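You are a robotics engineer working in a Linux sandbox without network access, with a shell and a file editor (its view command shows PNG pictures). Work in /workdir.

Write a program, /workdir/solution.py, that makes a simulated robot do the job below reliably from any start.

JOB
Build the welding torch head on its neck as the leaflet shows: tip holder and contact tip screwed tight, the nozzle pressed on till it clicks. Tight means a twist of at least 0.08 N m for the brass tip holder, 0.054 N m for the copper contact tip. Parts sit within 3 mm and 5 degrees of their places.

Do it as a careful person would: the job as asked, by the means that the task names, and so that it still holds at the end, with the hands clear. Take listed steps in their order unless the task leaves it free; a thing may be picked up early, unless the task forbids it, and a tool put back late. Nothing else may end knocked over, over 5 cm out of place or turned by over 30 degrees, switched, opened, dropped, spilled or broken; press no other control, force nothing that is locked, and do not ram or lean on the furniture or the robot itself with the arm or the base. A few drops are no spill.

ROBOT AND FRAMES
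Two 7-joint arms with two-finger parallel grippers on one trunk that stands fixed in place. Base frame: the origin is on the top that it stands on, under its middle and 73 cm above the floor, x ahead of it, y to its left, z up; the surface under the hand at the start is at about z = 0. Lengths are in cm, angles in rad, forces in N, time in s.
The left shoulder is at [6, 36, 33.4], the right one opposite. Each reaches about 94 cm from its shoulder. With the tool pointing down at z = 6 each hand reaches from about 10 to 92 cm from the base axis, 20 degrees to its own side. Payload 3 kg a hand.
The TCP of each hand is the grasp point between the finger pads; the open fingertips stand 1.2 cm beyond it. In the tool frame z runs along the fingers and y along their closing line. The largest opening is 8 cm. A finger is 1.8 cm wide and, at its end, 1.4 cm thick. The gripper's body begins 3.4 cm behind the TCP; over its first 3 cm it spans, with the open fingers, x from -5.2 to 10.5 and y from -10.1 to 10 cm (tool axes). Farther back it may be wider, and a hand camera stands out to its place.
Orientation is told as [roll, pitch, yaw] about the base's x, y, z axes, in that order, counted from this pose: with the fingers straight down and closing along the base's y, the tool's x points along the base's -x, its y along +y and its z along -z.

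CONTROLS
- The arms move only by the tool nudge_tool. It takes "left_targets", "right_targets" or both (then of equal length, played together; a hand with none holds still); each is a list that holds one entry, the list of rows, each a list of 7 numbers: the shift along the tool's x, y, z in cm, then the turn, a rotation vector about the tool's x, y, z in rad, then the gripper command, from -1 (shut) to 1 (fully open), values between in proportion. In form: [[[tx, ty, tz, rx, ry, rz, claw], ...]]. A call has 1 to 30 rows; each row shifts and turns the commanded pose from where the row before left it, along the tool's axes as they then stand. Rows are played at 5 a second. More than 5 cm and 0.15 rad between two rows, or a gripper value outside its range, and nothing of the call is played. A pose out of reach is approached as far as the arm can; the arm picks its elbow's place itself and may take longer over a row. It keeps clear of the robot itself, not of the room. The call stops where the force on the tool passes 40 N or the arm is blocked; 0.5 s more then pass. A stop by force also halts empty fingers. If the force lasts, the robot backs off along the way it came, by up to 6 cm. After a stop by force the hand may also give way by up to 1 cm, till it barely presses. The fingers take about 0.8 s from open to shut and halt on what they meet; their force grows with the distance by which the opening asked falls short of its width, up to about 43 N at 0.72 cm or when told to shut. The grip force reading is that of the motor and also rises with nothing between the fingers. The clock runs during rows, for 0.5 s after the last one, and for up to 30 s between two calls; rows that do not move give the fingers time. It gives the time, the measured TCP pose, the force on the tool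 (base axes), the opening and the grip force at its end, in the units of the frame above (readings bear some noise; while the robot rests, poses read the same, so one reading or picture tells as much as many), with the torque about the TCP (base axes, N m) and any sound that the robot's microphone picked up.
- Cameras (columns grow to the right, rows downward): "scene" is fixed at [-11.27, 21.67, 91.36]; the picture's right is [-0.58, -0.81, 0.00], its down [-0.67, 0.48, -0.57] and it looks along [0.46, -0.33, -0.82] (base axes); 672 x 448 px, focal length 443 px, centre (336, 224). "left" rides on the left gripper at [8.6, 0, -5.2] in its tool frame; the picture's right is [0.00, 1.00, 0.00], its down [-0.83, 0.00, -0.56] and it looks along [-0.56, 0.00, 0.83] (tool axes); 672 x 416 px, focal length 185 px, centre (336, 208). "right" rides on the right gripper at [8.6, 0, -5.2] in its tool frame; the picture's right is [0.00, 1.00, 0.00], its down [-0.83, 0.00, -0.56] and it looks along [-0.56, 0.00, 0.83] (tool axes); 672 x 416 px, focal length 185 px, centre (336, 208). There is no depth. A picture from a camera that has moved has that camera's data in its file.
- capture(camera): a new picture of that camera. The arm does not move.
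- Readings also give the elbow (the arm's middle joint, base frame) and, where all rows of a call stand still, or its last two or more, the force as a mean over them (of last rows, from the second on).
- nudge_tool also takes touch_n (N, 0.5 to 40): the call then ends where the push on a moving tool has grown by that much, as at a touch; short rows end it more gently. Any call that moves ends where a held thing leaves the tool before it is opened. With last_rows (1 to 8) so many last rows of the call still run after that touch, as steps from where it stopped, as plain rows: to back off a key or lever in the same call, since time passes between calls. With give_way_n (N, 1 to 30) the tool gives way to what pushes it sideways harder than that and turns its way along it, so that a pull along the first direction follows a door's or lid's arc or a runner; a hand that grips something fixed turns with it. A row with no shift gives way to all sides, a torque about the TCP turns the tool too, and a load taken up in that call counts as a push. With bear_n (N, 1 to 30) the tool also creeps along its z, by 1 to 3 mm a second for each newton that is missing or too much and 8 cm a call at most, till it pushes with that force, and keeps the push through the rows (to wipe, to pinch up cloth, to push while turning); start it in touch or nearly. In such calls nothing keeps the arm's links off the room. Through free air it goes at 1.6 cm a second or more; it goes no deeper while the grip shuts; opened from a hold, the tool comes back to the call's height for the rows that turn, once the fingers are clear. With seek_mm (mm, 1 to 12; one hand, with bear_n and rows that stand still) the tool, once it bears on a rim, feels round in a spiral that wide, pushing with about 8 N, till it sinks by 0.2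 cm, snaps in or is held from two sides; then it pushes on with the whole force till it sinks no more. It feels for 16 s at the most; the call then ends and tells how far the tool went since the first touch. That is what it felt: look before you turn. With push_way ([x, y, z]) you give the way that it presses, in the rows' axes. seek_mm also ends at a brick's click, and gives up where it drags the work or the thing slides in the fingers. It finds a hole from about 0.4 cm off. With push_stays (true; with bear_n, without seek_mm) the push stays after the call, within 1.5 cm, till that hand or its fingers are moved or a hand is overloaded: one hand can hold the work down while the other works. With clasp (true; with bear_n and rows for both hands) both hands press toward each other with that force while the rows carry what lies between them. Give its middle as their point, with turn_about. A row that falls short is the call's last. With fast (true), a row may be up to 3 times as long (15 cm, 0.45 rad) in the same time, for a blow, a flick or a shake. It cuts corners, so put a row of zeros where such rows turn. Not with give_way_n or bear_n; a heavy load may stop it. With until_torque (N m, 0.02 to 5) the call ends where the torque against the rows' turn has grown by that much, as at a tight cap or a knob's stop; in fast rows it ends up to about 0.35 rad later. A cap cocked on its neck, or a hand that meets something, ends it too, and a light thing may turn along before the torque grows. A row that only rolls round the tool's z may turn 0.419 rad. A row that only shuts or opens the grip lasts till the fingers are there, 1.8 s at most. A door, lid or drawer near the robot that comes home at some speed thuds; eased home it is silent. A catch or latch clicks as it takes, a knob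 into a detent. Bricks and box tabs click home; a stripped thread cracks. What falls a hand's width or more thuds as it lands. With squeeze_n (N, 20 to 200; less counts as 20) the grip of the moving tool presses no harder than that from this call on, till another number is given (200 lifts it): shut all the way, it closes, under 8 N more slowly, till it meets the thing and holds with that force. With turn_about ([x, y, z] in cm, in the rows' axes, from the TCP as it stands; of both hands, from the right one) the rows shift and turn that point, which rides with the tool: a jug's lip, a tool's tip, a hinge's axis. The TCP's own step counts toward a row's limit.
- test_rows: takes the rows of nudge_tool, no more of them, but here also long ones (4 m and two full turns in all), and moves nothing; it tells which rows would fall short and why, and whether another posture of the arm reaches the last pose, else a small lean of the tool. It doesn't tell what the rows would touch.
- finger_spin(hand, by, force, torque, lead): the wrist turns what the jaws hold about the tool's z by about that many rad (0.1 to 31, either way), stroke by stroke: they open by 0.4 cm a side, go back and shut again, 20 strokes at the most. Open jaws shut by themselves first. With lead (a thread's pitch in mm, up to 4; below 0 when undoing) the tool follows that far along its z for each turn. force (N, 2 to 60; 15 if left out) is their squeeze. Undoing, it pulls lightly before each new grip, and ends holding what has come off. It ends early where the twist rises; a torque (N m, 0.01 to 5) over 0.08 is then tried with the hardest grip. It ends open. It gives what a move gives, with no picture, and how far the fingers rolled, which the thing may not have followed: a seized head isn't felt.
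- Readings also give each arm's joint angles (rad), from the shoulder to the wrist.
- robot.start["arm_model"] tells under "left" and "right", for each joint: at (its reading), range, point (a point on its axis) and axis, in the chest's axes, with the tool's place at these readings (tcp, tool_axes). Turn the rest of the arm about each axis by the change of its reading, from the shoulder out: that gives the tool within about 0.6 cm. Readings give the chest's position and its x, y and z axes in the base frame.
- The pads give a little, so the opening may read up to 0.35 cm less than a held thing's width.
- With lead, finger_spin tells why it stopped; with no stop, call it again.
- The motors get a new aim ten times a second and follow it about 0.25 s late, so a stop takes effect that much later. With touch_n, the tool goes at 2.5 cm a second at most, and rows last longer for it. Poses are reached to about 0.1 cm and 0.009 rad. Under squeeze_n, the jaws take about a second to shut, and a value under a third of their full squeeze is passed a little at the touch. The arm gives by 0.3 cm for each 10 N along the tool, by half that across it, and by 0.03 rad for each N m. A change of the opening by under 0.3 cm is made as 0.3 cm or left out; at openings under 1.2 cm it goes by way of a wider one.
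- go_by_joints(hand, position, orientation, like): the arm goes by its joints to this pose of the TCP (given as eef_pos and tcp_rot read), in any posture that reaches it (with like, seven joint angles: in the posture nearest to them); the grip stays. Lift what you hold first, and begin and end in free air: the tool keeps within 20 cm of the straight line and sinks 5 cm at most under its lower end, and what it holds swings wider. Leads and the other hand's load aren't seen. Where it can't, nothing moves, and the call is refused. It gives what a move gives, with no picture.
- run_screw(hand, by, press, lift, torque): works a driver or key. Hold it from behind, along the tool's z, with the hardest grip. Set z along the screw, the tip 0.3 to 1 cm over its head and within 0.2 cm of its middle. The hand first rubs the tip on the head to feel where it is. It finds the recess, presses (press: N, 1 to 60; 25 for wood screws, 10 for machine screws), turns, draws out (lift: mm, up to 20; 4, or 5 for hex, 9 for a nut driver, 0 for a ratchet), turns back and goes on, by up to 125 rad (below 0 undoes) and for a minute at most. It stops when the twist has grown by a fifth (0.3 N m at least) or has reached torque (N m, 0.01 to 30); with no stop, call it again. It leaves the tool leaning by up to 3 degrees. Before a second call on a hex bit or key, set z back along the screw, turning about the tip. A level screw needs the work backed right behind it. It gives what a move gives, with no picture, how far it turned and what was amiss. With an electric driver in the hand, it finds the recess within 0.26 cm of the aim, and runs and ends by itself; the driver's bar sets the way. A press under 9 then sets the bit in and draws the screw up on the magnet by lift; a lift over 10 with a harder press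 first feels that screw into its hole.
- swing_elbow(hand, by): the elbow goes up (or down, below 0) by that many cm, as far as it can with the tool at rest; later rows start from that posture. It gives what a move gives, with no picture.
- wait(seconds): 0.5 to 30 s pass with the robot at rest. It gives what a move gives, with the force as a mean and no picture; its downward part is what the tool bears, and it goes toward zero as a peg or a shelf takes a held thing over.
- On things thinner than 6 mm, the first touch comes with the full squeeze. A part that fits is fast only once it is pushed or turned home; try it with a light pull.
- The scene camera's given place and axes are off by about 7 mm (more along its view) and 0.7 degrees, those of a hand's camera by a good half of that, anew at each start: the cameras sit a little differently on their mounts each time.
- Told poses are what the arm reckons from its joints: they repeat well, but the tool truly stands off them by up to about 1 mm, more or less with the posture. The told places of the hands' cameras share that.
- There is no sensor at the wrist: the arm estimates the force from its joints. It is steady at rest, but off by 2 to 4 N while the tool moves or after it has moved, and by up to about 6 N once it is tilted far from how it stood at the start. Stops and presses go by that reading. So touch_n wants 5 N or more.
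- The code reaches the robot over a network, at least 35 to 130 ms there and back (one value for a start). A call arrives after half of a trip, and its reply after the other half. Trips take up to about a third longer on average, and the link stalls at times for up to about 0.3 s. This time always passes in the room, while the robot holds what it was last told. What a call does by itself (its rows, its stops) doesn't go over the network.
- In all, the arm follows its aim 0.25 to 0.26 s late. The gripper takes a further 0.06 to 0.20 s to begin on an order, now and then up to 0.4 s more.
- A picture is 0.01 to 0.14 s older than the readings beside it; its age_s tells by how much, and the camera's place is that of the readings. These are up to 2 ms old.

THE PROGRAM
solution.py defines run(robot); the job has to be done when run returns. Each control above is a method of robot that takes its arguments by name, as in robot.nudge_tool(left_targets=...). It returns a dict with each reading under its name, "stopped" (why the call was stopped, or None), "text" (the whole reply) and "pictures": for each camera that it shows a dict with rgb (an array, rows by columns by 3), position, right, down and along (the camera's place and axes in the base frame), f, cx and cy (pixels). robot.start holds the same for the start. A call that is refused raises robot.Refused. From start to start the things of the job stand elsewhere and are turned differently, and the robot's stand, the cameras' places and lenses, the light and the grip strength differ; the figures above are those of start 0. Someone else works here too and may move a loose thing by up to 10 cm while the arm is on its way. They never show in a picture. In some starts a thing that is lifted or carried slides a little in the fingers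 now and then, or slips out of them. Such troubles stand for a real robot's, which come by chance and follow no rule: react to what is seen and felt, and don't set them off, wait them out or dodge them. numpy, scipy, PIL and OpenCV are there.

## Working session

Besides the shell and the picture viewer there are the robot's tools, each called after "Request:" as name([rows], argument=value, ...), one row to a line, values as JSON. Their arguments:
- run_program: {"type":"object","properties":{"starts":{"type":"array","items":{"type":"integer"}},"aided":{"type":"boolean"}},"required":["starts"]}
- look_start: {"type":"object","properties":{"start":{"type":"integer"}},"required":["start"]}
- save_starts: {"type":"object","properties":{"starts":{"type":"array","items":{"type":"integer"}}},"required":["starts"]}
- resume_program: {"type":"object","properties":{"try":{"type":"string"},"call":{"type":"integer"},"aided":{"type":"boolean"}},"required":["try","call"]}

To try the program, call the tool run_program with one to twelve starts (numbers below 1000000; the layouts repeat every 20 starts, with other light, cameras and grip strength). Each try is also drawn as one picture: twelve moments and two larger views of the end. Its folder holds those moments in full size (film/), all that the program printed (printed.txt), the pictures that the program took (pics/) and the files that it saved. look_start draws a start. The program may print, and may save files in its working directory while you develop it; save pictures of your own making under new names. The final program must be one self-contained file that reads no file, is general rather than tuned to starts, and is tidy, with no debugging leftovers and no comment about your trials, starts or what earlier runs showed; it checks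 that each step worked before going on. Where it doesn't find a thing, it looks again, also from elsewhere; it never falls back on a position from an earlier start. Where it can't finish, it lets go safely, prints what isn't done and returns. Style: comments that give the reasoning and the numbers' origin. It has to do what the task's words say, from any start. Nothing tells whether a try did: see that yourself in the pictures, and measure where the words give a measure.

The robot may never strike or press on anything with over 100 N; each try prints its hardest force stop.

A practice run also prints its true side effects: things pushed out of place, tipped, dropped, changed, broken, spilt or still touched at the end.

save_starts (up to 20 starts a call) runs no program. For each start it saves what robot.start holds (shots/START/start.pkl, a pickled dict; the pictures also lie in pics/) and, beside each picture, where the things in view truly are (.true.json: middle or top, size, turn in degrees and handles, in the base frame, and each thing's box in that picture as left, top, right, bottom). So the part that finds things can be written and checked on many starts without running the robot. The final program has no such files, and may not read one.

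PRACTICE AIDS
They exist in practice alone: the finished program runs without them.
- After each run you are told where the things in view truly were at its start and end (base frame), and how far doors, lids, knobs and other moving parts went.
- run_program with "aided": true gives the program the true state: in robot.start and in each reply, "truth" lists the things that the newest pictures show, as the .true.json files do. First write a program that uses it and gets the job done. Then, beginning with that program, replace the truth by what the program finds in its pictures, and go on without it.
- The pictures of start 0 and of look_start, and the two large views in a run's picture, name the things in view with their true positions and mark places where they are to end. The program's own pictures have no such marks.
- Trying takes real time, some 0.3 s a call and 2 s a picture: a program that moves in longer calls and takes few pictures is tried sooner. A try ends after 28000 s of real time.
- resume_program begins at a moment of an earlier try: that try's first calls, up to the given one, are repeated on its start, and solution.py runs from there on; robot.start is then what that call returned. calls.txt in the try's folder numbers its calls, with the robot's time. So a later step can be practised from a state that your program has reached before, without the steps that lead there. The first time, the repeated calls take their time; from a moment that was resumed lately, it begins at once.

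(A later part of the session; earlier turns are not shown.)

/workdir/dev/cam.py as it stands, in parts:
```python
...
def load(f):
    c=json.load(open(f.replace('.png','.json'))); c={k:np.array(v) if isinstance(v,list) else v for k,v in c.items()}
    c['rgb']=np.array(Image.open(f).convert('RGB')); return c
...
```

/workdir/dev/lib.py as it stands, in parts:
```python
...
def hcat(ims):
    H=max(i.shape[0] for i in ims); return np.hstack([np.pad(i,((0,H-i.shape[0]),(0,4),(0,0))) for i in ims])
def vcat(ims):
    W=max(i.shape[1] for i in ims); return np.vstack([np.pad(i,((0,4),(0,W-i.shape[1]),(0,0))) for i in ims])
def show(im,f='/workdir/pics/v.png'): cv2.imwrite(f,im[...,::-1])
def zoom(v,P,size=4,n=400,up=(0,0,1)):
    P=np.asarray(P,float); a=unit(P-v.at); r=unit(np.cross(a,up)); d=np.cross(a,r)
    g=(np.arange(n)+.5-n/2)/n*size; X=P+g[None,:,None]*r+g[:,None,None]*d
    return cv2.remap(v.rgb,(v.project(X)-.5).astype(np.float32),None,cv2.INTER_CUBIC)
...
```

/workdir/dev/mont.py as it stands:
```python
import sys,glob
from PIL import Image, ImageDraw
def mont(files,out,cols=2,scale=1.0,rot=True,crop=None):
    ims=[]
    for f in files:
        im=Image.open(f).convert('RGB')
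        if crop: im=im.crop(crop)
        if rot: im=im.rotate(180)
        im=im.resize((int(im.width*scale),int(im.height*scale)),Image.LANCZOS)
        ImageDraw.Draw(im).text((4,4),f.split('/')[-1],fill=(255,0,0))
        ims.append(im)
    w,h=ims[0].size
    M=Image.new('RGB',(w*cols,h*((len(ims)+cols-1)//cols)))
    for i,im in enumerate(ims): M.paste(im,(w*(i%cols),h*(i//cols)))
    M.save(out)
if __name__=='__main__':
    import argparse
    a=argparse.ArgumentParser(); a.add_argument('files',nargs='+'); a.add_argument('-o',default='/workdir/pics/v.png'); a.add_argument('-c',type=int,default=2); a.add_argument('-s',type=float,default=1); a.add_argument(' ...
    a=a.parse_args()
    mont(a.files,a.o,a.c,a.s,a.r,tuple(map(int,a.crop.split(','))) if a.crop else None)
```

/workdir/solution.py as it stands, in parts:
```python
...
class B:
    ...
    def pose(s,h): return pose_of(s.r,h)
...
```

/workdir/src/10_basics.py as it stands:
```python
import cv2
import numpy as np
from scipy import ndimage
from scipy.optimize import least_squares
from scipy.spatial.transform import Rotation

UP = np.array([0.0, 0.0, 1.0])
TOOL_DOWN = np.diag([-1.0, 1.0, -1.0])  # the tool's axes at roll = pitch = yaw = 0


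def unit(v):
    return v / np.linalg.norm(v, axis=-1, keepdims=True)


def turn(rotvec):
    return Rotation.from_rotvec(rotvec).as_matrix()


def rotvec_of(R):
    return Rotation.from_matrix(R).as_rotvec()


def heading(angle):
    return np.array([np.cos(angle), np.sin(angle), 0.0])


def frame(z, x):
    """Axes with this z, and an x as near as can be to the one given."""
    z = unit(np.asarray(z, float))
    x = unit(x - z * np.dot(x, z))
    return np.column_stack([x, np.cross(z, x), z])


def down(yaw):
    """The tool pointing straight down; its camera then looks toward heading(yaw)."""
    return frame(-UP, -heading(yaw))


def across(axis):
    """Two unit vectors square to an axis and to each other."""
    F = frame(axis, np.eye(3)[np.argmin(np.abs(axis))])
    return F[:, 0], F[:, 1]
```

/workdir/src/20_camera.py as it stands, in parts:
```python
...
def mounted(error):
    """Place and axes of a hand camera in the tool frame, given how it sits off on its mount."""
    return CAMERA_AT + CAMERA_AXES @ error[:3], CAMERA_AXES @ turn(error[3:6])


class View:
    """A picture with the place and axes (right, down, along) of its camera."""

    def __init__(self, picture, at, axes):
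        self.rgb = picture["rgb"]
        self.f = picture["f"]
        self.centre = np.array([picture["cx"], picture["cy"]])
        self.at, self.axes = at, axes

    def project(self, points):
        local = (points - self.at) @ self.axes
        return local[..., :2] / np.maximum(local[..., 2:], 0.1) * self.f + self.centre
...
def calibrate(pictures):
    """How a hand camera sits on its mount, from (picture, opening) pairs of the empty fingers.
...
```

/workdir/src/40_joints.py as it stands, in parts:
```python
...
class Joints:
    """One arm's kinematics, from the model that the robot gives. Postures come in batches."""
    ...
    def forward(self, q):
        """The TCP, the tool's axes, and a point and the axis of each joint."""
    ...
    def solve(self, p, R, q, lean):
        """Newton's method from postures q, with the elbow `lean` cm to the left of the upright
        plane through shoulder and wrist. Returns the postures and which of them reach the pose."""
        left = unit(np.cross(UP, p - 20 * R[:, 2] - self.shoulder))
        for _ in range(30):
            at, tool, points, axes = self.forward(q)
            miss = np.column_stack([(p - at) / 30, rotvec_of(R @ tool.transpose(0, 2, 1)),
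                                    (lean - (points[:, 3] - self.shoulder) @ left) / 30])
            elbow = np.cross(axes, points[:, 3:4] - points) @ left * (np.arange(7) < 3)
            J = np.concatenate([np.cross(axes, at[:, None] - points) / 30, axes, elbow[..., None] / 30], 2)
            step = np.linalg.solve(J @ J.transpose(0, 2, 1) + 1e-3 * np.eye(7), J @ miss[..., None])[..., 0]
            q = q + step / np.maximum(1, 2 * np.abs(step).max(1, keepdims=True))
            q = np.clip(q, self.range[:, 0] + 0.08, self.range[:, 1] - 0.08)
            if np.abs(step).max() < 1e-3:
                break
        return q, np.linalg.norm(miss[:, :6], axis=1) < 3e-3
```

```bash
cd /workdir; cat runs/021_start10/log.txt | grep -E 'truth|spin' | cut -c1-220 | sed "s/'force': 40, //; s/, 'lead.*} {/ /"
```

```text
spin {'by': -0.6, 'torque': 0.03 'stopped': 'the twist at the wrist rose to the torque asked for', 't': 430.0, 'fingers rolled': 0.0, 'strokes': 2}
  truth contact tip ([37.0, 12.0, 11.7], -12.0, 0)
spin {'by': -0.6, 'torque': 0.045 'stopped': 'the twist at the wrist rose to the torque asked for', 't': 441.9, 'fingers rolled': 0.0, 'strokes': 2}
  truth contact tip ([37.0, 12.0, 11.7], -11.0, 0)
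spin {'by': -0.6, 'torque': 0.06 'stopped': None, 't': 448.4, 'fingers rolled': -0.593, 'strokes': 1}
  truth contact tip ([37.0, 12.0, 11.7], 24.0, 0)
spin {'by': 1.5, 'torque': 0.08 'stopped': 'the twist at the wrist rose to the torque asked for', 't': 461.5, 'fingers rolled': 0.559, 'strokes': 2}
  truth contact tip ([37.0, 12.0, 11.7], -13.0, 0)
spin {'by': 1.5, 'torque': 0.1 'stopped': 'the twist at the wrist rose to the torque asked for', 't': 473.8, 'fingers rolled': 0.035, 'strokes': 2}
  truth contact tip ([37.0, 12.0, 11.7], -17.0, 0)
spin {'by': 1.5, 'torque': 0.13 'stopped': 'the twist at the wrist rose to the torque asked for', 't': 485.7, 'fingers rolled': 0.035, 'strokes': 2}
  truth contact tip ([37.0, 12.0, 11.7], -19.0, 0)
spin {'by': 1.5, 'torque': 0.16 'stopped': None, 't': 501.5, 'fingers rolled': 1.501, 'strokes': 2}
  truth contact tip ([37.0, 12.0, 11.7], -20.0, 0)
spin {'by': 1.5, 'torque': 0.2 'stopped': None, 't': 525.8, 'fingers rolled': 1.501, 'strokes': 3}
  truth contact tip ([37.0, 12.0, 11.7], -20.0, 0)
spin {'by': 1.5, 'torque': 0.25 'stopped': None, 't': 539.5, 'fingers rolled': 1.501, 'strokes': 2}
  truth contact tip ([37.0, 12.0, 11.7], -20.0, 0)
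spin {'by': 1.5, 'torque': 0.3 'stopped': None, 't': 559.6, 'fingers rolled': 1.501, 'strokes': 2}
  truth contact tip ([37.0, 12.0, 11.7], -20.0, 0)
```

```bash
cd /workdir; df -h . | tail -1; du -sh runs; python3 - <<'E'
exec(open('/workdir/dev/lib.py').read())
import pickle
S=pickle.load(open('/workdir/shots/10/start.pkl','rb'))
for h in ('left','right'):
    J=Joints(S,h)
    for q in ([-1.75,.15,1.15,2.2,-.15,1.0,-.6],[-1.75,.15,1.15,2.1,-.15,1.1,-.6],[-1.75,.1,1.15,2.05,-.1,1.15,-.6]):
        p,R,P,A=J.forward(np.array([q])); print(h,p[0],R[0][:,2],R[0][:,0],P[0,3])
for s in range(20):
    S=pickle.load(open(f'/workdir/shots/{s}/start.pkl','rb')); print(s,S['left_eef_pos'],S['right_eef_pos'],end=' | ' if s%2==0 else '\n')
E
```

```text
/dev/vda        252G  1.9G   80G   3% /
433M	runs
left [47.902 65.752 24.636] [-0.088 -0.073 -0.993] [-0.992  0.095  0.081] [11.988 45.26  64.134]
left [48.818 67.302 28.161] [-0.093 -0.067 -0.993] [-0.993  0.083  0.087] [11.988 45.26  64.134]
left [49.531 67.481 31.162] [-0.08  -0.055 -0.995] [-0.996  0.05   0.077] [12.263 43.738 64.498]
right [ 47.871 -65.789  24.644] [-0.088  0.073 -0.993] [-0.992 -0.095  0.081] [ 11.978 -45.271  64.133]
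right [ 48.785 -67.338  28.169] [-0.093  0.067 -0.993] [-0.993 -0.082  0.087] [ 11.978 -45.271  64.133]
right [ 49.497 -67.516  31.169] [-0.08   0.054 -0.995] [-0.996 -0.05   0.077] [ 12.254 -43.749  64.497]
0 [63.67, 5.19, 30.28] [50.48, -46.52, 31.6] | 1 [52.24, 21.44, 38.18] [54.37, -16.81, 30.26]
2 [48.15, 28.23, 37.21] [64.02, -27.08, 28.85] | 3 [52.98, 23.62, 30.23] [57.3, -14.51, 27.83]
4 [57.05, 34.04, 29.29] [60.04, -5.91, 31.84] | 5 [37.36, 56.31, 32.61] [55.79, 6.13, 28.44]
6 [48.42, 27.33, 31.19] [60.23, -18.41, 32.24] | 7 [54.26, 13.87, 29.95] [57.72, -37.89, 30.08]
8 [62.63, -0.46, 31.51] [45.54, -51.65, 34.38] | 9 [47.92, 7.59, 37.56] [49.42, -45.48, 28.64]
10 [41.92, 37.12, 34.86] [58.11, -1.68, 32.27] | 11 [53.82, 38.22, 36.07] [55.42, -14.56, 31.89]
12 [57.97, 25.41, 35.29] [63.21, -21.45, 37.51] | 13 [50.2, 28.67, 32.51] [57.11, -22.26, 35.66]
14 [58.39, 26.4, 27.68] [59.78, -23.89, 29.66] | 15 [64.53, 26.78, 37.01] [60.24, -28.39, 32.75]
16 [50.57, 23.38, 34.94] [51.6, -23.15, 32.48] | 17 [49.14, 35.11, 37.39] [54.34, -10.15, 31.97]
18 [49.6, 45.35, 30.69] [58.96, -9.23, 28.82] | 19 [42.71, 36.21, 33.51] [52.3, 4.24, 32.03]
```

```bash
cd /workdir; cat >> src/40_joints.py <<'E'

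    def postures(self, p, R, near):
        """Postures that reach a pose, the easiest first: joints mid-range, elbow upright, and
        not far from `near`."""
        out = p - 20 * R[:, 2] - self.shoulder  # the wrist lies 20 cm behind the TCP
        bearing = self.axes[0, 2] * np.arctan2(out[1], out[0])
        lean, roll = np.meshgrid([0.0, -7, 7, -14, 14], [-2.7, -0.8, 1.1])
        seeds = np.array([[bearing, 0.3, 0, 2.3, 0, 0.7, r] for r in roll.ravel()])
        q, reached = self.solve(p, R, seeds, lean.ravel())
        strain = (q - self.range.mean(1)) / np.ptp(self.range, axis=1) * 2
        cost = (np.sum(strain ** 8 + 0.02 * (q - near) ** 2, 1) + 0.1 * q[:, 2] ** 2
                + 0.3 * (lean.ravel() / 14) ** 2)
        found = []
        for i in np.argsort(cost):
            if reached[i] and all(np.abs(q[i] - other).max() > 0.15 for other in found):
                found.append(q[i])
        return found
E
cat > src/50_arm.py <<'E'


# ---------------------------------------------------------------- moving an arm

class Trouble(Exception):
    """A step went wrong, in a way that a fresh attempt may mend."""


TRAVEL_Z = 21.0  # over the finished head (13.3) with 5 cm of nozzle out of the fingers
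HIGH_Z = 35.0    # over the leaflets (26.5), also where a move by joints sinks its 5 cm
# At rest the hand is high out to its own side, and the shoulder's housing, which stands out
# along the second joint's axis, is turned away from the work.
REST = np.array([-1.75, 0.1, 1.3, 1.9, -0.1, 1.28, -0.5])


class Arm:
    """One arm with its gripper and camera."""

    def __init__(self, cell, hand):
        self.cell, self.hand = cell, hand
        self.joints = Joints(cell.robot.start, hand)
        self.side = np.sign(self.joints.shoulder[1])
        self.claw = 1.0
        self.mount = np.zeros(6)
        self.resting = False
        self.held = None  # the Solid between the fingers, in the tool frame

    def read(self, name):
        return np.array(self.cell.reply[f"{self.hand}_{name}"], float)

    @property
    def p(self):
        return self.read("eef_pos")

    @property
    def R(self):
        return Rotation.from_euler("xyz", self.read("tcp_rot")).as_matrix() @ TOOL_DOWN

    @property
    def opening(self):
        return float(self.read("opening"))

    def call(self, control, **arguments):
        """Run a control, keep its readings, and return why it stopped, if it did."""
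        self.resting = False
        self.cell.reply = getattr(self.cell.robot, control)(**arguments)
        return self.cell.reply["stopped"]

    def play(self, rows, **options):
        for i in range(0, len(rows), 30):
            chunk = [[*map(float, row), self.claw] for row in rows[i:i + 30]]
            stopped = self.call("nudge_tool", **{f"{self.hand}_targets": [chunk]}, **options)
            if stopped:
                return stopped
        return None

    def rows(self, p, R, step):
        """Rows of equal length along the straight line to a pose."""
        shift, twist = p - self.p, rotvec_of(self.R.T @ R)
        n = int(np.ceil(max(np.linalg.norm(shift) / step, np.linalg.norm(twist) / 0.12, 1)))
        return [np.r_[shift @ self.R @ turn(twist * i / n), twist] / n for i in range(n)]

    def move(self, p, R=None, **options):
        """Go straight to a pose through free air; three still rows let the arm settle."""
        R = self.R if R is None else R
        stopped = self.play(self.rows(p, R, 3.0) + [np.zeros(6)] * 3, **options)
        self.check_hold()
        if stopped or np.linalg.norm(self.p - p) > 0.4 or angle_between(self.R, R) > 0.04:
            raise Trouble(f"the {self.hand} hand did not get where it was sent")

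    def feel(self, p, R=None, force=7.0):
        """Go slowly toward a pose until something pushes back; true if it did.

        The force estimate wanders by up to 4 N on the move, so 7 N is a sure touch."""
        R = self.R if R is None else R
        return bool(self.play(self.rows(p, R, 0.3) + [np.zeros(6)] * 2, touch_n=force))

    def rise(self, z):
        if self.p[2] < z - 1:
            self.move(np.r_[self.p[:2], z])

    def jump(self, p, R, postures):
        """Go by joints in the first of these postures whose way is clear; true if there was one."""
        now = self.read("joint angles")
        for q in postures:
            way = self.joints.forward(now + np.linspace(0, 1, 17)[:, None] * (q - now))[:2]
            room = [self.cell.room.clearance(*pose, self.opening, self.held) for pose in zip(*way)]
            if min(room) < min(2.0, room[0] - 0.3, room[-1] - 0.3):
                continue
            try:
                stopped = self.call("go_by_joints", hand=self.hand, position=p.tolist(), like=q.tolist(),
                                    orientation=Rotation.from_matrix(R @ TOOL_DOWN).as_euler("xyz").tolist())
            except self.cell.robot.Refused:
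                continue
            self.check_hold()
            if stopped:
                raise Trouble(f"the {self.hand} arm was stopped on its way")
            return True
        return False

    def postures(self, p, R):
        return self.joints.postures(p, R, self.read("joint angles"))

    def travel(self, p, R, then=None):
        """Go up, across and down to a pose, in a posture that also suits the pose `then`."""
        if np.linalg.norm(self.p - p) < 6 and angle_between(self.R, R) < 0.5:
            return self.move(p, R)
        for z in (TRAVEL_Z, HIGH_Z):
            over = np.r_[p[:2], max(p[2], z)]
            self.rise(z)
            postures = self.postures(over, R)
            if postures:
                suits = self.joints.solve(*(then or (p, R)), np.array(postures), None)[1]
                if self.jump(over, R, [q for q, good in zip(postures, suits) if good]):
                    break
        else:
            self.move(over, R)
        self.move(p, R)

    def rest(self):
        """Out of the other arm's way and out of its pictures."""
        if not self.resting:
            (p,), (R,), _, _ = self.joints.forward(REST[None])
            self.rise(TRAVEL_Z)
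            if not self.jump(p, R, [REST]):
                self.rise(HIGH_Z)
                if not self.jump(p, R, [REST]):
                    self.move(p, R)
            self.resting = True

    def set_opening(self, width):
        self.claw = float(np.clip(width / 4 - 1, -1, 1))
        self.play([np.zeros(6)])

    def shut(self, force):
        self.claw = -1.0
        self.play([np.zeros(6)], squeeze_n=force)

    def check_hold(self):
        """Shut fingers close further once the part has left them."""
        if self.held and self.opening < 0.5:
            name, self.held = self.held.shape.name, None
            raise Trouble(f"the {name} slipped out of the fingers")

    def picture(self):
        return self.cell.robot.capture(camera=self.hand)["pictures"][self.hand]

    def look(self):
        """A picture from the settled arm, with the camera placed by its own calibration."""
        at, axes = mounted(self.mount)
        return View(self.picture(), self.p + self.R @ at, self.R @ axes, (self.p, self.R, self.opening))
E
python3 - <<'E'
s=open('/workdir/src/40_joints.py').read()
s=s.replace('''        plane through shoulder and wrist. Returns the postures and which of them reach the pose."""
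        left = unit(np.cross(UP, p - 20 * R[:, 2] - self.shoulder))
''','''        plane through shoulder and wrist (None: as it is). Returns the postures and which of
        them reach the pose."""
        left = unit(np.cross(UP, p - 20 * R[:, 2] - self.shoulder))
        if lean is None:
            lean = (self.forward(q)[2][:, 3] - self.shoulder) @ left
''')
open('/workdir/src/40_joints.py','w').write(s)
s=open('/workdir/src/10_basics.py').read()
s=s.replace('''def heading(''','''def angle_between(A, B):
    return np.linalg.norm(rotvec_of(A.T @ B))


def heading(''')
open('/workdir/src/10_basics.py','w').write(s)
s=open('/workdir/src/20_camera.py').read()
s=s.replace('''    """A picture with the place and axes (right, down, along) of its camera."""

    def __init__(self, picture, at, axes):''','''    """A picture with the place and axes (right, down, along) of its camera, and the pose and
    opening of the gripper that carried it."""

    def __init__(self, picture, at, axes, gripper=None):''').replace("self.at, self.axes = at, axes","self.at, self.axes, self.gripper = at, axes, gripper")
open('/workdir/src/20_camera.py','w').write(s)
E
cat > dev/tap.py <<'E'


# ---- development only: records every call
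import pickle as _pk, time as _tm, traceback as _tb
np.set_printoptions(precision=3, suppress=True, linewidth=200)
def log(*a):
    with open('log.txt','a') as f: print(*a,file=f)
class _Tap:
    def __init__(s,r): s._r=r; s.start=r.start; s.Refused=r.Refused; s.rec=[]
    def __getattr__(s,n):
        def f(**k):
            short={a:(b if 'targets' not in a else '%d rows'%len(b[0])) for a,b in k.items() if a not in('like','orientation','position','hand','camera')}
            try: r=getattr(s._r,n)(**k)
            except s.Refused as e:
                s.rec.append((n,k,('refused',str(e)))); log('#%d'%len(s.rec),n,'REFUSED',np.round(k.get('position',0),1),e); raise
            c=dict(r); c['pictures']={a:dict(b,rgb=cv2.imencode('.png',b['rgb'])[1]) for a,b in r.get('pictures',{}).items()}
            s.rec.append((n,k,c))
            h=k.get('hand') or k.get('camera') or ('left' if 'left_targets' in k else 'right')
            if n=='capture': log('#%d'%len(s.rec),'capture',h,' '.join('%s %s/%s'%(t['name'].split()[-1],t['centre'],t.get('tilt')) for t in r.get('truth',[]) if t['name'].split()[-1] in('ring','holder','diffuser','tip','nozzle')))
            elif n=='test_rows': log('#%d'%len(s.rec),n,r['text'][:150])
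            else: log('#%d'%len(s.rec),n[:5],h,'t',r['t'],'p',r[h+'_eef_pos'],r[h+'_tcp_rot'],'op',r[h+'_opening'],'F',r[h+'_wrist_force'],short,(r['stopped'] or '')[:110],r.get('heard',''),r.get('fingers rolled',''))
            return r
        return f
_run=run
def run(robot):
    t=_Tap(robot)
    try: _run(t)
    finally: _pk.dump((robot.start,t.rec),open('rec.pkl','wb'))
E
cat > dev/s1.py <<'E'
class NoRoom:
    def clearance(s,p,R,o,h): return p[2]-27 if p[0]>32 else p[2]-15
class Cell: pass
def run(robot):
    c=Cell(); c.robot=robot; c.reply=robot.start; c.room=NoRoom()
    arms=[Arm(c,h) for h in ('left','right')]
    for a in arms: a.rise(HIGH_Z)
    for a in arms: a.rest()
    for a in arms:
        s=a.side
        a.travel(np.array([25,0,HIGH_Z]),down(0)); a.move(np.array([25,0,27.]),frame([-0.56,0,-0.83],np.array([-1.,0,0])))
        for w in (8,4,1.2): a.set_opening(w); a.picture()
        a.set_opening(8)
        for p in ((24,-13*s,28),(36,12*s,28)):
            a.move(np.array(p,float),down(0)); a.picture()
        a.rise(HIGH_Z); a.rest()
E
cat src/[1245]*.py dev/s1.py dev/tap.py > solution.py
```

```text
(no output)
```

Request:
run_program(starts=[20,25], aided=true)

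```text
start 20: the program ran to its end; ended at 56 s after 34 calls; force stops 0; side effects: none; picture: runs/022_start20/film.png
truly, at the start (base frame, cm): insulator ring middle [27.8, 2.9, 0.6], turned -118.0 degrees; gas diffuser middle [12.9, -3.3, 1.1], turned -131.0 degrees; brass tip holder middle [34.9, -13.9, 0.7], turned 74.0 degrees; copper contact tip middle [39.4, -22.5, 0.5], turned 16.0 degrees; gas nozzle middle [28.4, -23.5, 1.2], turned 87.0 degrees; torch head leaflet middle [55.4, -0.9, 13.3], turned -89.0 degrees; striped capacitor middle [42.0, -36.5, 3.5], turned -90.0 degrees; board relay middle [42.5, -42.9, 2.1], turned 0.0 degrees; striped capacitor middle [35.0, -36.5, 3.5], turned 0.0 degrees; board relay middle [35.5, -42.9, 2.1], turned 0.0 degrees; striped capacitor middle [28.0, -36.5, 3.5], turned 180.0 degrees; ring choke middle [28.0, -42.9, 2.6], turned 0.0 degrees; pink parts pad middle [35.0, -39.5, 0.6], turned -90.0 degrees; power board leaflet middle [62.4, -60.0, 13.3], turned -90.0 degrees
truly, at the end (base frame, cm): insulator ring middle [27.8, 2.9, 0.6], turned -118.0 degrees; gas diffuser middle [12.9, -3.3, 1.1], turned -131.0 degrees; brass tip holder middle [34.9, -13.9, 0.7], turned 74.0 degrees; copper contact tip middle [39.4, -22.5, 0.5], turned 16.0 degrees; gas nozzle middle [28.4, -23.5, 1.2], turned 87.0 degrees; power board leaflet middle [62.4, -60.0, 13.3], turned -90.0 degrees; board relay middle [42.5, -42.9, 2.1], turned 0.0 degrees; striped capacitor middle [42.0, -36.5, 3.5], turned -90.0 degrees; board relay middle [35.5, -42.9, 2.1], turned 0.0 degrees

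start 25: the program ran to its end; ended at 56 s after 34 calls; force stops 0; side effects: none; picture: runs/022_start25/film.png
truly, at the start (base frame, cm): insulator ring middle [18.1, 2.1, 0.6], turned 102.0 degrees; gas diffuser middle [31.3, 34.5, 1.1], turned -42.0 degrees; brass tip holder middle [24.6, 20.3, 0.7], turned -61.0 degrees; copper contact tip middle [29.6, 16.7, 0.5], turned 170.0 degrees; gas nozzle middle [18.6, 10.3, 1.2], turned 1.0 degrees; torch head leaflet middle [53.4, 20.9, 13.3], turned -92.0 degrees; striped capacitor middle [42.0, -16.5, 3.5], turned -90.0 degrees
truly, at the end (base frame, cm): insulator ring middle [18.1, 2.1, 0.6], turned 102.0 degrees; gas diffuser middle [31.3, 34.5, 1.1], turned -42.0 degrees; brass tip holder middle [24.6, 20.3, 0.7], turned -61.0 degrees; copper contact tip middle [29.6, 16.7, 0.5], turned 170.0 degrees; gas nozzle middle [18.6, 10.3, 1.2], turned 1.0 degrees; power board leaflet middle [62.4, -40.0, 13.3], turned -90.0 degrees; grey parts pad middle [35.0, -60.5, 1.1], turned -90.0 degrees; fan housing middle [36.0, -80.5, 2.1], turned -90.0 degrees
```

```bash
cd /workdir; grep -v capture runs/022_start20/log.txt | cut -c1-130; python3 dev/mont.py -s 0.6 -c 3 $(ls runs/022_start20/pics/*.png | grep -v '/000_' | sed -n '1p;4p;5p;6p;9p;10p')
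```

```text
#1 go_by left t 4.3 p [54.96, 62.1, 37.79] [-0.033, 0.054, -0.082] op 8.0 F [0.2, -1.6, 0.5] {}   
#2 go_by right t 7.5 p [54.94, -62.1, 37.85] [0.03, 0.056, 0.084] op 8.0 F [-0.3, 1.7, -0.1] {}   
#3 go_by left t 11.9 p [25.0, -0.03, 34.98] [-0.002, 0.0, 0.004] op 8.0 F [1.5, -1.2, -0.5] {}   
#4 nudge left t 13.2 p [25.03, 0.04, 34.97] [-0.002, 0.0, -0.006] op 8.0 F [0.2, -1.1, 0.1] {'left_targets': '4 rows'}   
#5 nudge left t 15.4 p [25.01, 0.03, 27.08] [0.005, 0.592, 0.003] op 8.0 F [-0.7, -0.7, 0.3] {'left_targets': '8 rows'}   
#6 nudge left t 16.1 p [25.01, 0.03, 27.08] [0.005, 0.592, 0.003] op 8.0 F [-0.6, -0.9, 0.3] {'left_targets': '1 rows'}   
#8 nudge left t 17.4 p [25.01, 0.03, 27.07] [0.005, 0.592, 0.003] op 4.0 F [-0.5, -0.8, 0.4] {'left_targets': '1 rows'}   
#10 nudge left t 18.6 p [25.01, 0.03, 27.07] [0.005, 0.592, 0.003] op 1.2 F [-0.7, -0.8, 0.3] {'left_targets': '1 rows'}   
#12 nudge left t 20.0 p [25.01, 0.03, 27.07] [0.005, 0.592, 0.003] op 7.96 F [-0.7, -0.7, 0.3] {'left_targets': '1 rows'}   
#13 nudge left t 22.1 p [23.97, -13.07, 28.02] [-0.003, 0.002, 0.002] op 7.96 F [-0.9, -0.6, 1.0] {'left_targets': '8 rows'}   
#15 nudge left t 25.4 p [36.03, 12.05, 27.99] [0.002, 0.002, 0.0] op 7.96 F [-1.1, -1.0, -0.3] {'left_targets': '13 rows'}   
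#17 nudge left t 27.2 p [36.02, 12.04, 35.06] [0.002, 0.002, 0.002] op 7.96 F [0.7, -1.1, -0.7] {'left_targets': '6 rows'}   
#18 go_by left t 31.5 p [54.97, 62.1, 37.81] [-0.031, 0.058, -0.087] op 7.96 F [0.1, -1.2, -0.8] {}   
#19 go_by right t 35.9 p [25.0, 0.01, 34.96] [-0.004, 0.0, -0.002] op 8.0 F [1.1, 1.2, 0.6] {}   
#20 nudge right t 37.3 p [25.0, -0.0, 35.05] [0.005, 0.0, -0.002] op 8.0 F [0.4, 0.6, 1.0] {'right_targets': '4 rows'}   
#21 nudge right t 39.4 p [24.97, -0.02, 26.99] [-0.003, 0.594, 0.005] op 8.0 F [0.1, 0.6, 1.2] {'right_targets': '8 rows'}   
#22 nudge right t 40.2 p [24.97, -0.02, 26.99] [-0.003, 0.594, 0.005] op 8.0 F [0.1, 0.6, 1.2] {'right_targets': '1 rows'}   
#24 nudge right t 41.4 p [24.97, -0.02, 26.99] [-0.003, 0.594, 0.005] op 4.0 F [0.2, 0.5, 1.3] {'right_targets': '1 rows'}   
#26 nudge right t 42.6 p [24.97, -0.02, 26.98] [-0.003, 0.594, 0.005] op 1.2 F [0.1, 0.5, 1.2] {'right_targets': '1 rows'}   
#28 nudge right t 44.2 p [24.97, -0.02, 26.97] [-0.003, 0.594, 0.004] op 8.0 F [0.1, 0.6, 1.1] {'right_targets': '1 rows'}   
#29 nudge right t 46.4 p [24.05, 12.98, 28.06] [0.005, 0.0, -0.002] op 8.0 F [0.1, -1.2, 0.7] {'right_targets': '8 rows'}   
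#31 nudge right t 49.6 p [36.06, -11.97, 28.06] [-0.004, -0.002, 0.0] op 8.0 F [-0.3, -0.3, 0.9] {'right_targets': '13 rows'}   
#33 nudge right t 51.4 p [35.99, -12.02, 34.98] [-0.002, -0.002, 0.002] op 8.0 F [0.8, -0.5, 0.2] {'right_targets': '6 rows'}   
#34 go_by right t 55.7 p [54.9, -62.16, 37.82] [0.03, 0.054, 0.085] op 8.0 F [0.1, 0.8, 1.1] {}   
```

View /workdir/pics/v.png

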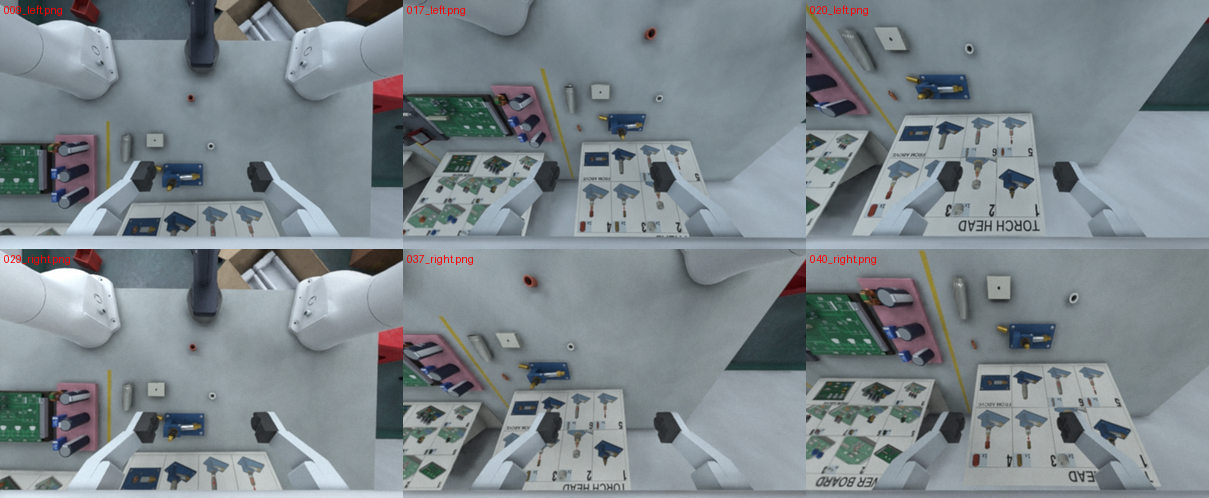

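```bash
cd /workdir; python3 - <<'E'
s=open('dev/s1.py').read()
s=s[:s.index("        a.travel")]+'''        R=frame([-0.56,0,-0.83],np.array([-1.,0,0]))
        a.travel(np.array([24,-10*s,30.]),R)
        for w in (1.2,4,8): a.set_opening(w); a.picture()
        a.move(np.array([41,12*s,30.]),R); a.picture()
        a.rise(HIGH_Z); a.rest()
'''
open('dev/s1.py','w').write(s)
E
cat src/[1245]*.py dev/s1.py dev/tap.py > solution.py
```

```text
(no output)
```

Request:
run_program(starts=[43,45,49,50,52,55,59], aided=true)

```text
start 43: the program ran to its end; ended at 46 s after 26 calls; force stops 0; side effects: none; picture: runs/023_start43/film.png
truly, at the start (base frame, cm): insulator ring middle [35.2, -5.9, 0.6], turned 22.0 degrees; gas diffuser middle [27.0, -7.7, 1.1], turned 127.0 degrees; brass tip holder middle [35.0, 24.9, 0.7], turned -82.0 degrees; copper contact tip middle [44.6, 4.2, 0.5], turned 16.0 degrees; gas nozzle middle [19.5, -5.5, 1.2], turned -11.0 degrees; torch head leaflet middle [60.0, 8.1, 13.3], turned -84.0 degrees; striped capacitor middle [42.0, -21.5, 3.5], turned -90.0 degrees; board relay middle [42.5, -27.9, 2.1], turned 0.0 degrees; striped capacitor middle [35.0, -21.5, 3.5], turned 0.0 degrees; power board leaflet middle [62.4, -45.0, 13.3], turned -90.0 degrees; board relay middle [35.5, -27.9, 2.1], turned 0.0 degrees; pink parts pad middle [35.0, -24.5, 0.6], turned -90.0 degrees; striped capacitor middle [28.0, -21.5, 3.5], turned -180.0 degrees; ring choke middle [28.0, -27.9, 2.6], turned 0.0 degrees
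truly, at the end (base frame, cm): insulator ring middle [35.2, -5.9, 0.6], turned 22.0 degrees; gas diffuser middle [27.0, -7.7, 1.1], turned 127.0 degrees; brass tip holder middle [35.0, 24.9, 0.7], turned -82.0 degrees; copper contact tip middle [44.6, 4.2, 0.5], turned 16.0 degrees; gas nozzle middle [19.5, -5.5, 1.2], turned -11.0 degrees; power board leaflet middle [62.4, -45.0, 13.3], turned -90.0 degrees; grey parts pad middle [35.0, -65.5, 1.1], turned -90.0 degrees

start 45: the program ran to its end; ended at 48 s after 26 calls; force stops 0; side effects: none; picture: runs/023_start45/film.png
truly, at the start (base frame, cm): insulator ring middle [18.1, 2.1, 0.6], turned 102.0 degrees; gas diffuser middle [31.3, 34.5, 1.1], turned -42.0 degrees; brass tip holder middle [24.6, 20.3, 0.7], turned -61.0 degrees; copper contact tip middle [29.6, 16.7, 0.5], turned 170.0 degrees; gas nozzle middle [18.6, 10.3, 1.2], turned 1.0 degrees; torch head leaflet middle [53.4, 20.9, 13.3], turned -92.0 degrees; striped capacitor middle [42.0, -16.5, 3.5], turned -90.0 degrees; striped capacitor middle [35.0, -16.5, 3.5], turned 0.0 degrees
truly, at the end (base frame, cm): insulator ring middle [18.1, 2.1, 0.6], turned 102.0 degrees; gas diffuser middle [31.3, 34.5, 1.1], turned -42.0 degrees; brass tip holder middle [24.6, 20.3, 0.7], turned -61.0 degrees; copper contact tip middle [29.6, 16.7, 0.5], turned 170.0 degrees; gas nozzle middle [18.6, 10.3, 1.2], turned 1.0 degrees; power board leaflet middle [62.4, -40.0, 13.3], turned -90.0 degrees; grey parts pad middle [35.0, -60.5, 1.1], turned -90.0 degrees; fan housing middle [36.0, -80.5, 2.1], turned -90.0 degrees

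start 49: the program ran to its end; ended at 49 s after 28 calls; force stops 0; side effects: none; picture: runs/023_start49/film.png
truly, at the start (base frame, cm): insulator ring middle [37.8, -5.6, 0.6], turned -157.0 degrees; gas diffuser middle [30.3, -15.3, 1.1], turned 36.0 degrees; brass tip holder middle [35.6, -15.8, 0.7], turned 11.0 degrees; copper contact tip middle [27.7, -11.1, 0.9], turned 177.0 degrees; gas nozzle middle [22.6, 0.0, 1.2], turned -77.0 degrees; torch head leaflet middle [54.3, -5.9, 13.3], turned -93.0 degrees; striped capacitor middle [37.0, -36.5, 3.5], turned -90.0 degrees; striped capacitor middle [30.0, -36.5, 3.5], turned 0.0 degrees; board relay middle [37.5, -42.9, 2.1], turned 0.0 degrees; board relay middle [30.5, -42.9, 2.1], turned 0.0 degrees; striped capacitor middle [23.0, -36.5, 3.5], turned -180.0 degrees; pink parts pad middle [30.0, -39.5, 0.6], turned -90.0 degrees; ring choke middle [23.0, -42.9, 2.6], turned 0.0 degrees; power board leaflet middle [57.4, -60.0, 13.3], turned -90.0 degrees; contact tip rack middle [21.0, -14.5, 0.6], turned -90.0 degrees
truly, at the end (base frame, cm): insulator ring middle [37.8, -5.6, 0.6], turned -157.0 degrees; gas diffuser middle [30.3, -15.3, 1.1], turned 36.0 degrees; brass tip holder middle [35.6, -15.8, 0.7], turned 11.0 degrees; copper contact tip middle [27.7, -11.1, 0.9], turned 177.0 degrees; gas nozzle middle [22.6, 0.0, 1.2], turned -77.0 degrees; power board leaflet middle [57.4, -60.0, 13.3], turned -90.0 degrees; board relay middle [37.5, -42.9, 2.1], turned 0.0 degrees

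start 50: the program ran to its end; ended at 51 s after 28 calls; force stops 0; side effects: none; picture: runs/023_start50/film.png
truly, at the start (base frame, cm): insulator ring middle [34.7, 23.9, 0.6], turned 117.0 degrees; gas diffuser middle [25.8, -3.8, 1.1], turned -11.0 degrees; brass tip holder middle [24.4, 22.4, 0.7], turned -123.0 degrees; copper contact tip middle [40.7, 1.9, 0.5], turned -86.0 degrees; gas nozzle middle [13.8, 19.3, 1.2], turned 30.0 degrees; torch head leaflet middle [57.8, 14.4, 13.3], turned -99.0 degrees; striped capacitor middle [42.0, -16.5, 3.5], turned -90.0 degrees; striped capacitor middle [35.0, -16.5, 3.5], turned 0.0 degrees; board relay middle [42.5, -22.9, 2.1], turned 0.0 degrees; contact tip rack middle [26.0, 5.5, 0.6], turned -90.0 degrees; striped capacitor middle [28.0, -16.5, 3.5], turned 180.0 degrees; pink parts pad middle [35.0, -19.5, 0.6], turned -90.0 degrees; board relay middle [35.5, -22.9, 2.1], turned 0.0 degrees; ring choke middle [28.0, -22.9, 2.6], turned 0.0 degrees
truly, at the end (base frame, cm): insulator ring middle [34.7, 23.9, 0.6], turned 117.0 degrees; gas diffuser middle [25.8, -3.8, 1.1], turned -11.0 degrees; brass tip holder middle [24.4, 22.4, 0.7], turned -123.0 degrees; copper contact tip middle [40.7, 1.9, 0.5], turned -86.0 degrees; gas nozzle middle [13.8, 19.3, 1.2], turned 30.0 degrees; power board leaflet middle [62.4, -40.0, 13.3], turned -90.0 degrees; grey parts pad middle [35.0, -60.5, 1.1], turned -90.0 degrees; fan housing middle [36.0, -80.5, 2.1], turned -90.0 degrees

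start 52: the program ran to its end; ended at 49 s after 28 calls; force stops 0; side effects: none; picture: runs/023_start52/film.png
truly, at the start (base frame, cm): insulator ring middle [37.2, 12.8, 0.6], turned 124.0 degrees; gas diffuser middle [32.3, -10.4, 1.1], turned -24.0 degrees; brass tip holder middle [23.7, 6.5, 0.7], turned 41.0 degrees; copper contact tip middle [35.4, -3.2, 1.2], turned 108.0 degrees; gas nozzle middle [20.9, 0.0, 1.2], turned 118.0 degrees; power board leaflet middle [57.4, -55.0, 13.3], turned -90.0 degrees; torch head leaflet middle [52.9, 2.2, 13.3], turned -96.0 degrees
truly, at the end (base frame, cm): insulator ring middle [37.2, 12.8, 0.6], turned 124.0 degrees; gas diffuser middle [32.3, -10.4, 1.1], turned -24.0 degrees; brass tip holder middle [23.7, 6.5, 0.7], turned 41.0 degrees; copper contact tip middle [35.4, -3.2, 1.2], turned 108.0 degrees; gas nozzle middle [20.9, 0.0, 1.2], turned 118.0 degrees; power board leaflet middle [57.4, -55.0, 13.3], turned -90.0 degrees

start 55: the program ran to its end; ended at 52 s after 28 calls; force stops 0; side effects: none; picture: runs/023_start55/film.png
truly, at the start (base frame, cm): insulator ring middle [23.2, 10.5, 0.6], turned -83.0 degrees; gas diffuser middle [41.9, 8.8, 1.1], turned 106.0 degrees; brass tip holder middle [25.4, -8.3, 0.7], turned 74.0 degrees; copper contact tip middle [20.4, -9.1, 0.5], turned -127.0 degrees; gas nozzle middle [45.2, -13.7, 1.2], turned -62.0 degrees; torch head leaflet middle [61.5, -3.9, 13.3], turned -89.0 degrees; striped capacitor middle [42.0, -36.5, 3.5], turned -90.0 degrees; striped capacitor middle [35.0, -36.5, 3.5], turned 0.0 degrees; board relay middle [42.5, -42.9, 2.1], turned 0.0 degrees; pink parts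 pad middle [35.0, -39.5, 0.6], turned -90.0 degrees; striped capacitor middle [28.0, -36.5, 3.5], turned -180.0 degrees; board relay middle [35.5, -42.9, 2.1], turned 0.0 degrees; contact tip rack middle [26.0, -14.5, 0.6], turned -90.0 degrees; ring choke middle [28.0, -42.9, 2.6], turned 0.0 degrees; power board leaflet middle [62.4, -60.0, 13.3], turned -90.0 degrees
truly, at the end (base frame, cm): insulator ring middle [23.2, 10.5, 0.6], turned -83.0 degrees; gas diffuser middle [41.9, 8.8, 1.1], turned 106.0 degrees; brass tip holder middle [25.4, -8.3, 0.7], turned 74.0 degrees; copper contact tip middle [20.4, -9.1, 0.5], turned -127.0 degrees; gas nozzle middle [45.2, -13.7, 1.2], turned -62.0 degrees; power board leaflet middle [62.4, -60.0, 13.3], turned -90.0 degrees; board relay middle [42.5, -42.9, 2.1], turned 0.0 degrees; striped capacitor middle [42.0, -36.5, 3.5], turned -90.0 degrees; board relay middle [35.5, -42.9, 2.1], turned 0.0 degrees

start 59: the program ran to its end; ended at 47 s after 26 calls; force stops 0; side effects: none; picture: runs/023_start59/film.png
truly, at the start (base frame, cm): insulator ring middle [21.7, 35.7, 0.6], turned 90.0 degrees; gas diffuser middle [30.9, 13.8, 1.1], turned 46.0 degrees; brass tip holder middle [31.6, 6.8, 0.7], turned -180.0 degrees; copper contact tip middle [38.8, -3.2, 0.5], turned 119.0 degrees; gas nozzle middle [12.9, 5.8, 1.2], turned 30.0 degrees; torch head leaflet middle [58.7, 17.1, 13.3], turned -95.0 degrees; striped capacitor middle [42.0, -16.5, 3.5], turned -90.0 degrees; striped capacitor middle [35.0, -16.5, 3.5], turned 0.0 degrees; board relay middle [42.5, -22.9, 2.1], turned 0.0 degrees; striped capacitor middle [28.0, -16.5, 3.5], turned -180.0 degrees; contact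 tip rack middle [26.0, 5.5, 0.6], turned -90.0 degrees; pink parts pad middle [35.0, -19.5, 0.6], turned -90.0 degrees; board relay middle [35.5, -22.9, 2.1], turned 0.0 degrees; ring choke middle [28.0, -22.9, 2.6], turned 0.0 degrees
truly, at the end (base frame, cm): insulator ring middle [21.7, 35.7, 0.6], turned 90.0 degrees; gas diffuser middle [30.9, 13.8, 1.1], turned 46.0 degrees; brass tip holder middle [31.6, 6.8, 0.7], turned -180.0 degrees; copper contact tip middle [38.8, -3.2, 0.5], turned 119.0 degrees; gas nozzle middle [12.9, 5.8, 1.2], turned 30.0 degrees; power board leaflet middle [62.4, -40.0, 13.3], turned -90.0 degrees; grey parts pad middle [35.0, -60.5, 1.1], turned -90.0 degrees; fan housing middle [36.0, -80.5, 2.1], turned -90.0 degrees
```

```bash
cd /workdir; cat >> dev/lib.py <<'E'
def loadrec(run,cal=None):
    """views of a tapped run: list of dicts with n (call number), hand, view, truth"""
    start,rec=pickle.load(open(f'/workdir/runs/{run}/rec.pkl','rb')); last=start; L=[]
    for i,(n,k,r) in enumerate(rec):
        if isinstance(r,tuple) or n=='test_rows': continue
        if n=='capture':
            h=k['camera']; c=dict(r['pictures'][h]); c['rgb']=cv2.imdecode(c['rgb'],1); c['hand']=h; c['n']=i+1; c['truth']=r.get('truth',[])
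            if h!='scene':
                c['tool']=(np.array(last[h+'_eef_pos']),Rotation.from_euler('xyz',last[h+'_tcp_rot']).as_matrix()@TOOL_DOWN); c['open']=last[h+'_opening']
            L.append(c)
        else: last=r
    E={}
    for h in ('left','right'):
        P=[(c,c['open']) for c in L if c['hand']==h][:3]
        if cal: E[h]=cal[h]
        elif P: E[h],q=calibrate(P); E[h+'q']=round(q,2)
    for c in L:
        if c['hand'] in E:
            p,R=c['tool']; a,A=mounted(E[c['hand']]); c['view']=View(c,p+R@a,R@A,(p,R,c['open']))
    return L,E
def tru(c,name):
    for t in c['truth']:
        if t['name'].endswith(name): return t
E
cat > dev/t2.py <<'E'
exec(open('/workdir/dev/lib.py').read())
rows=[]
for run,P in (('023_start52',(34,-3,1)),('023_start49',(29,-10,1))):
    L,E=loadrec(run); print(E['leftq'],E['rightq'],[ (t['centre'],t['yaw'],t['tilt']) for t in [tru(c,'contact tip') for c in L] if t][:1])
    rows.append(hcat([zoom(L[i]['view'],P,14,310,up=(1,0,0)) for i in (2,3,6,7)]))
show(vcat(rows))
E
python3 dev/t2.py
```

```text
0.93 0.07 [([35.4, -3.2, 1.2], 108.0, 90)]
0.97 0.9 [([27.7, -11.1, 0.9], 177.0, 114)]
```

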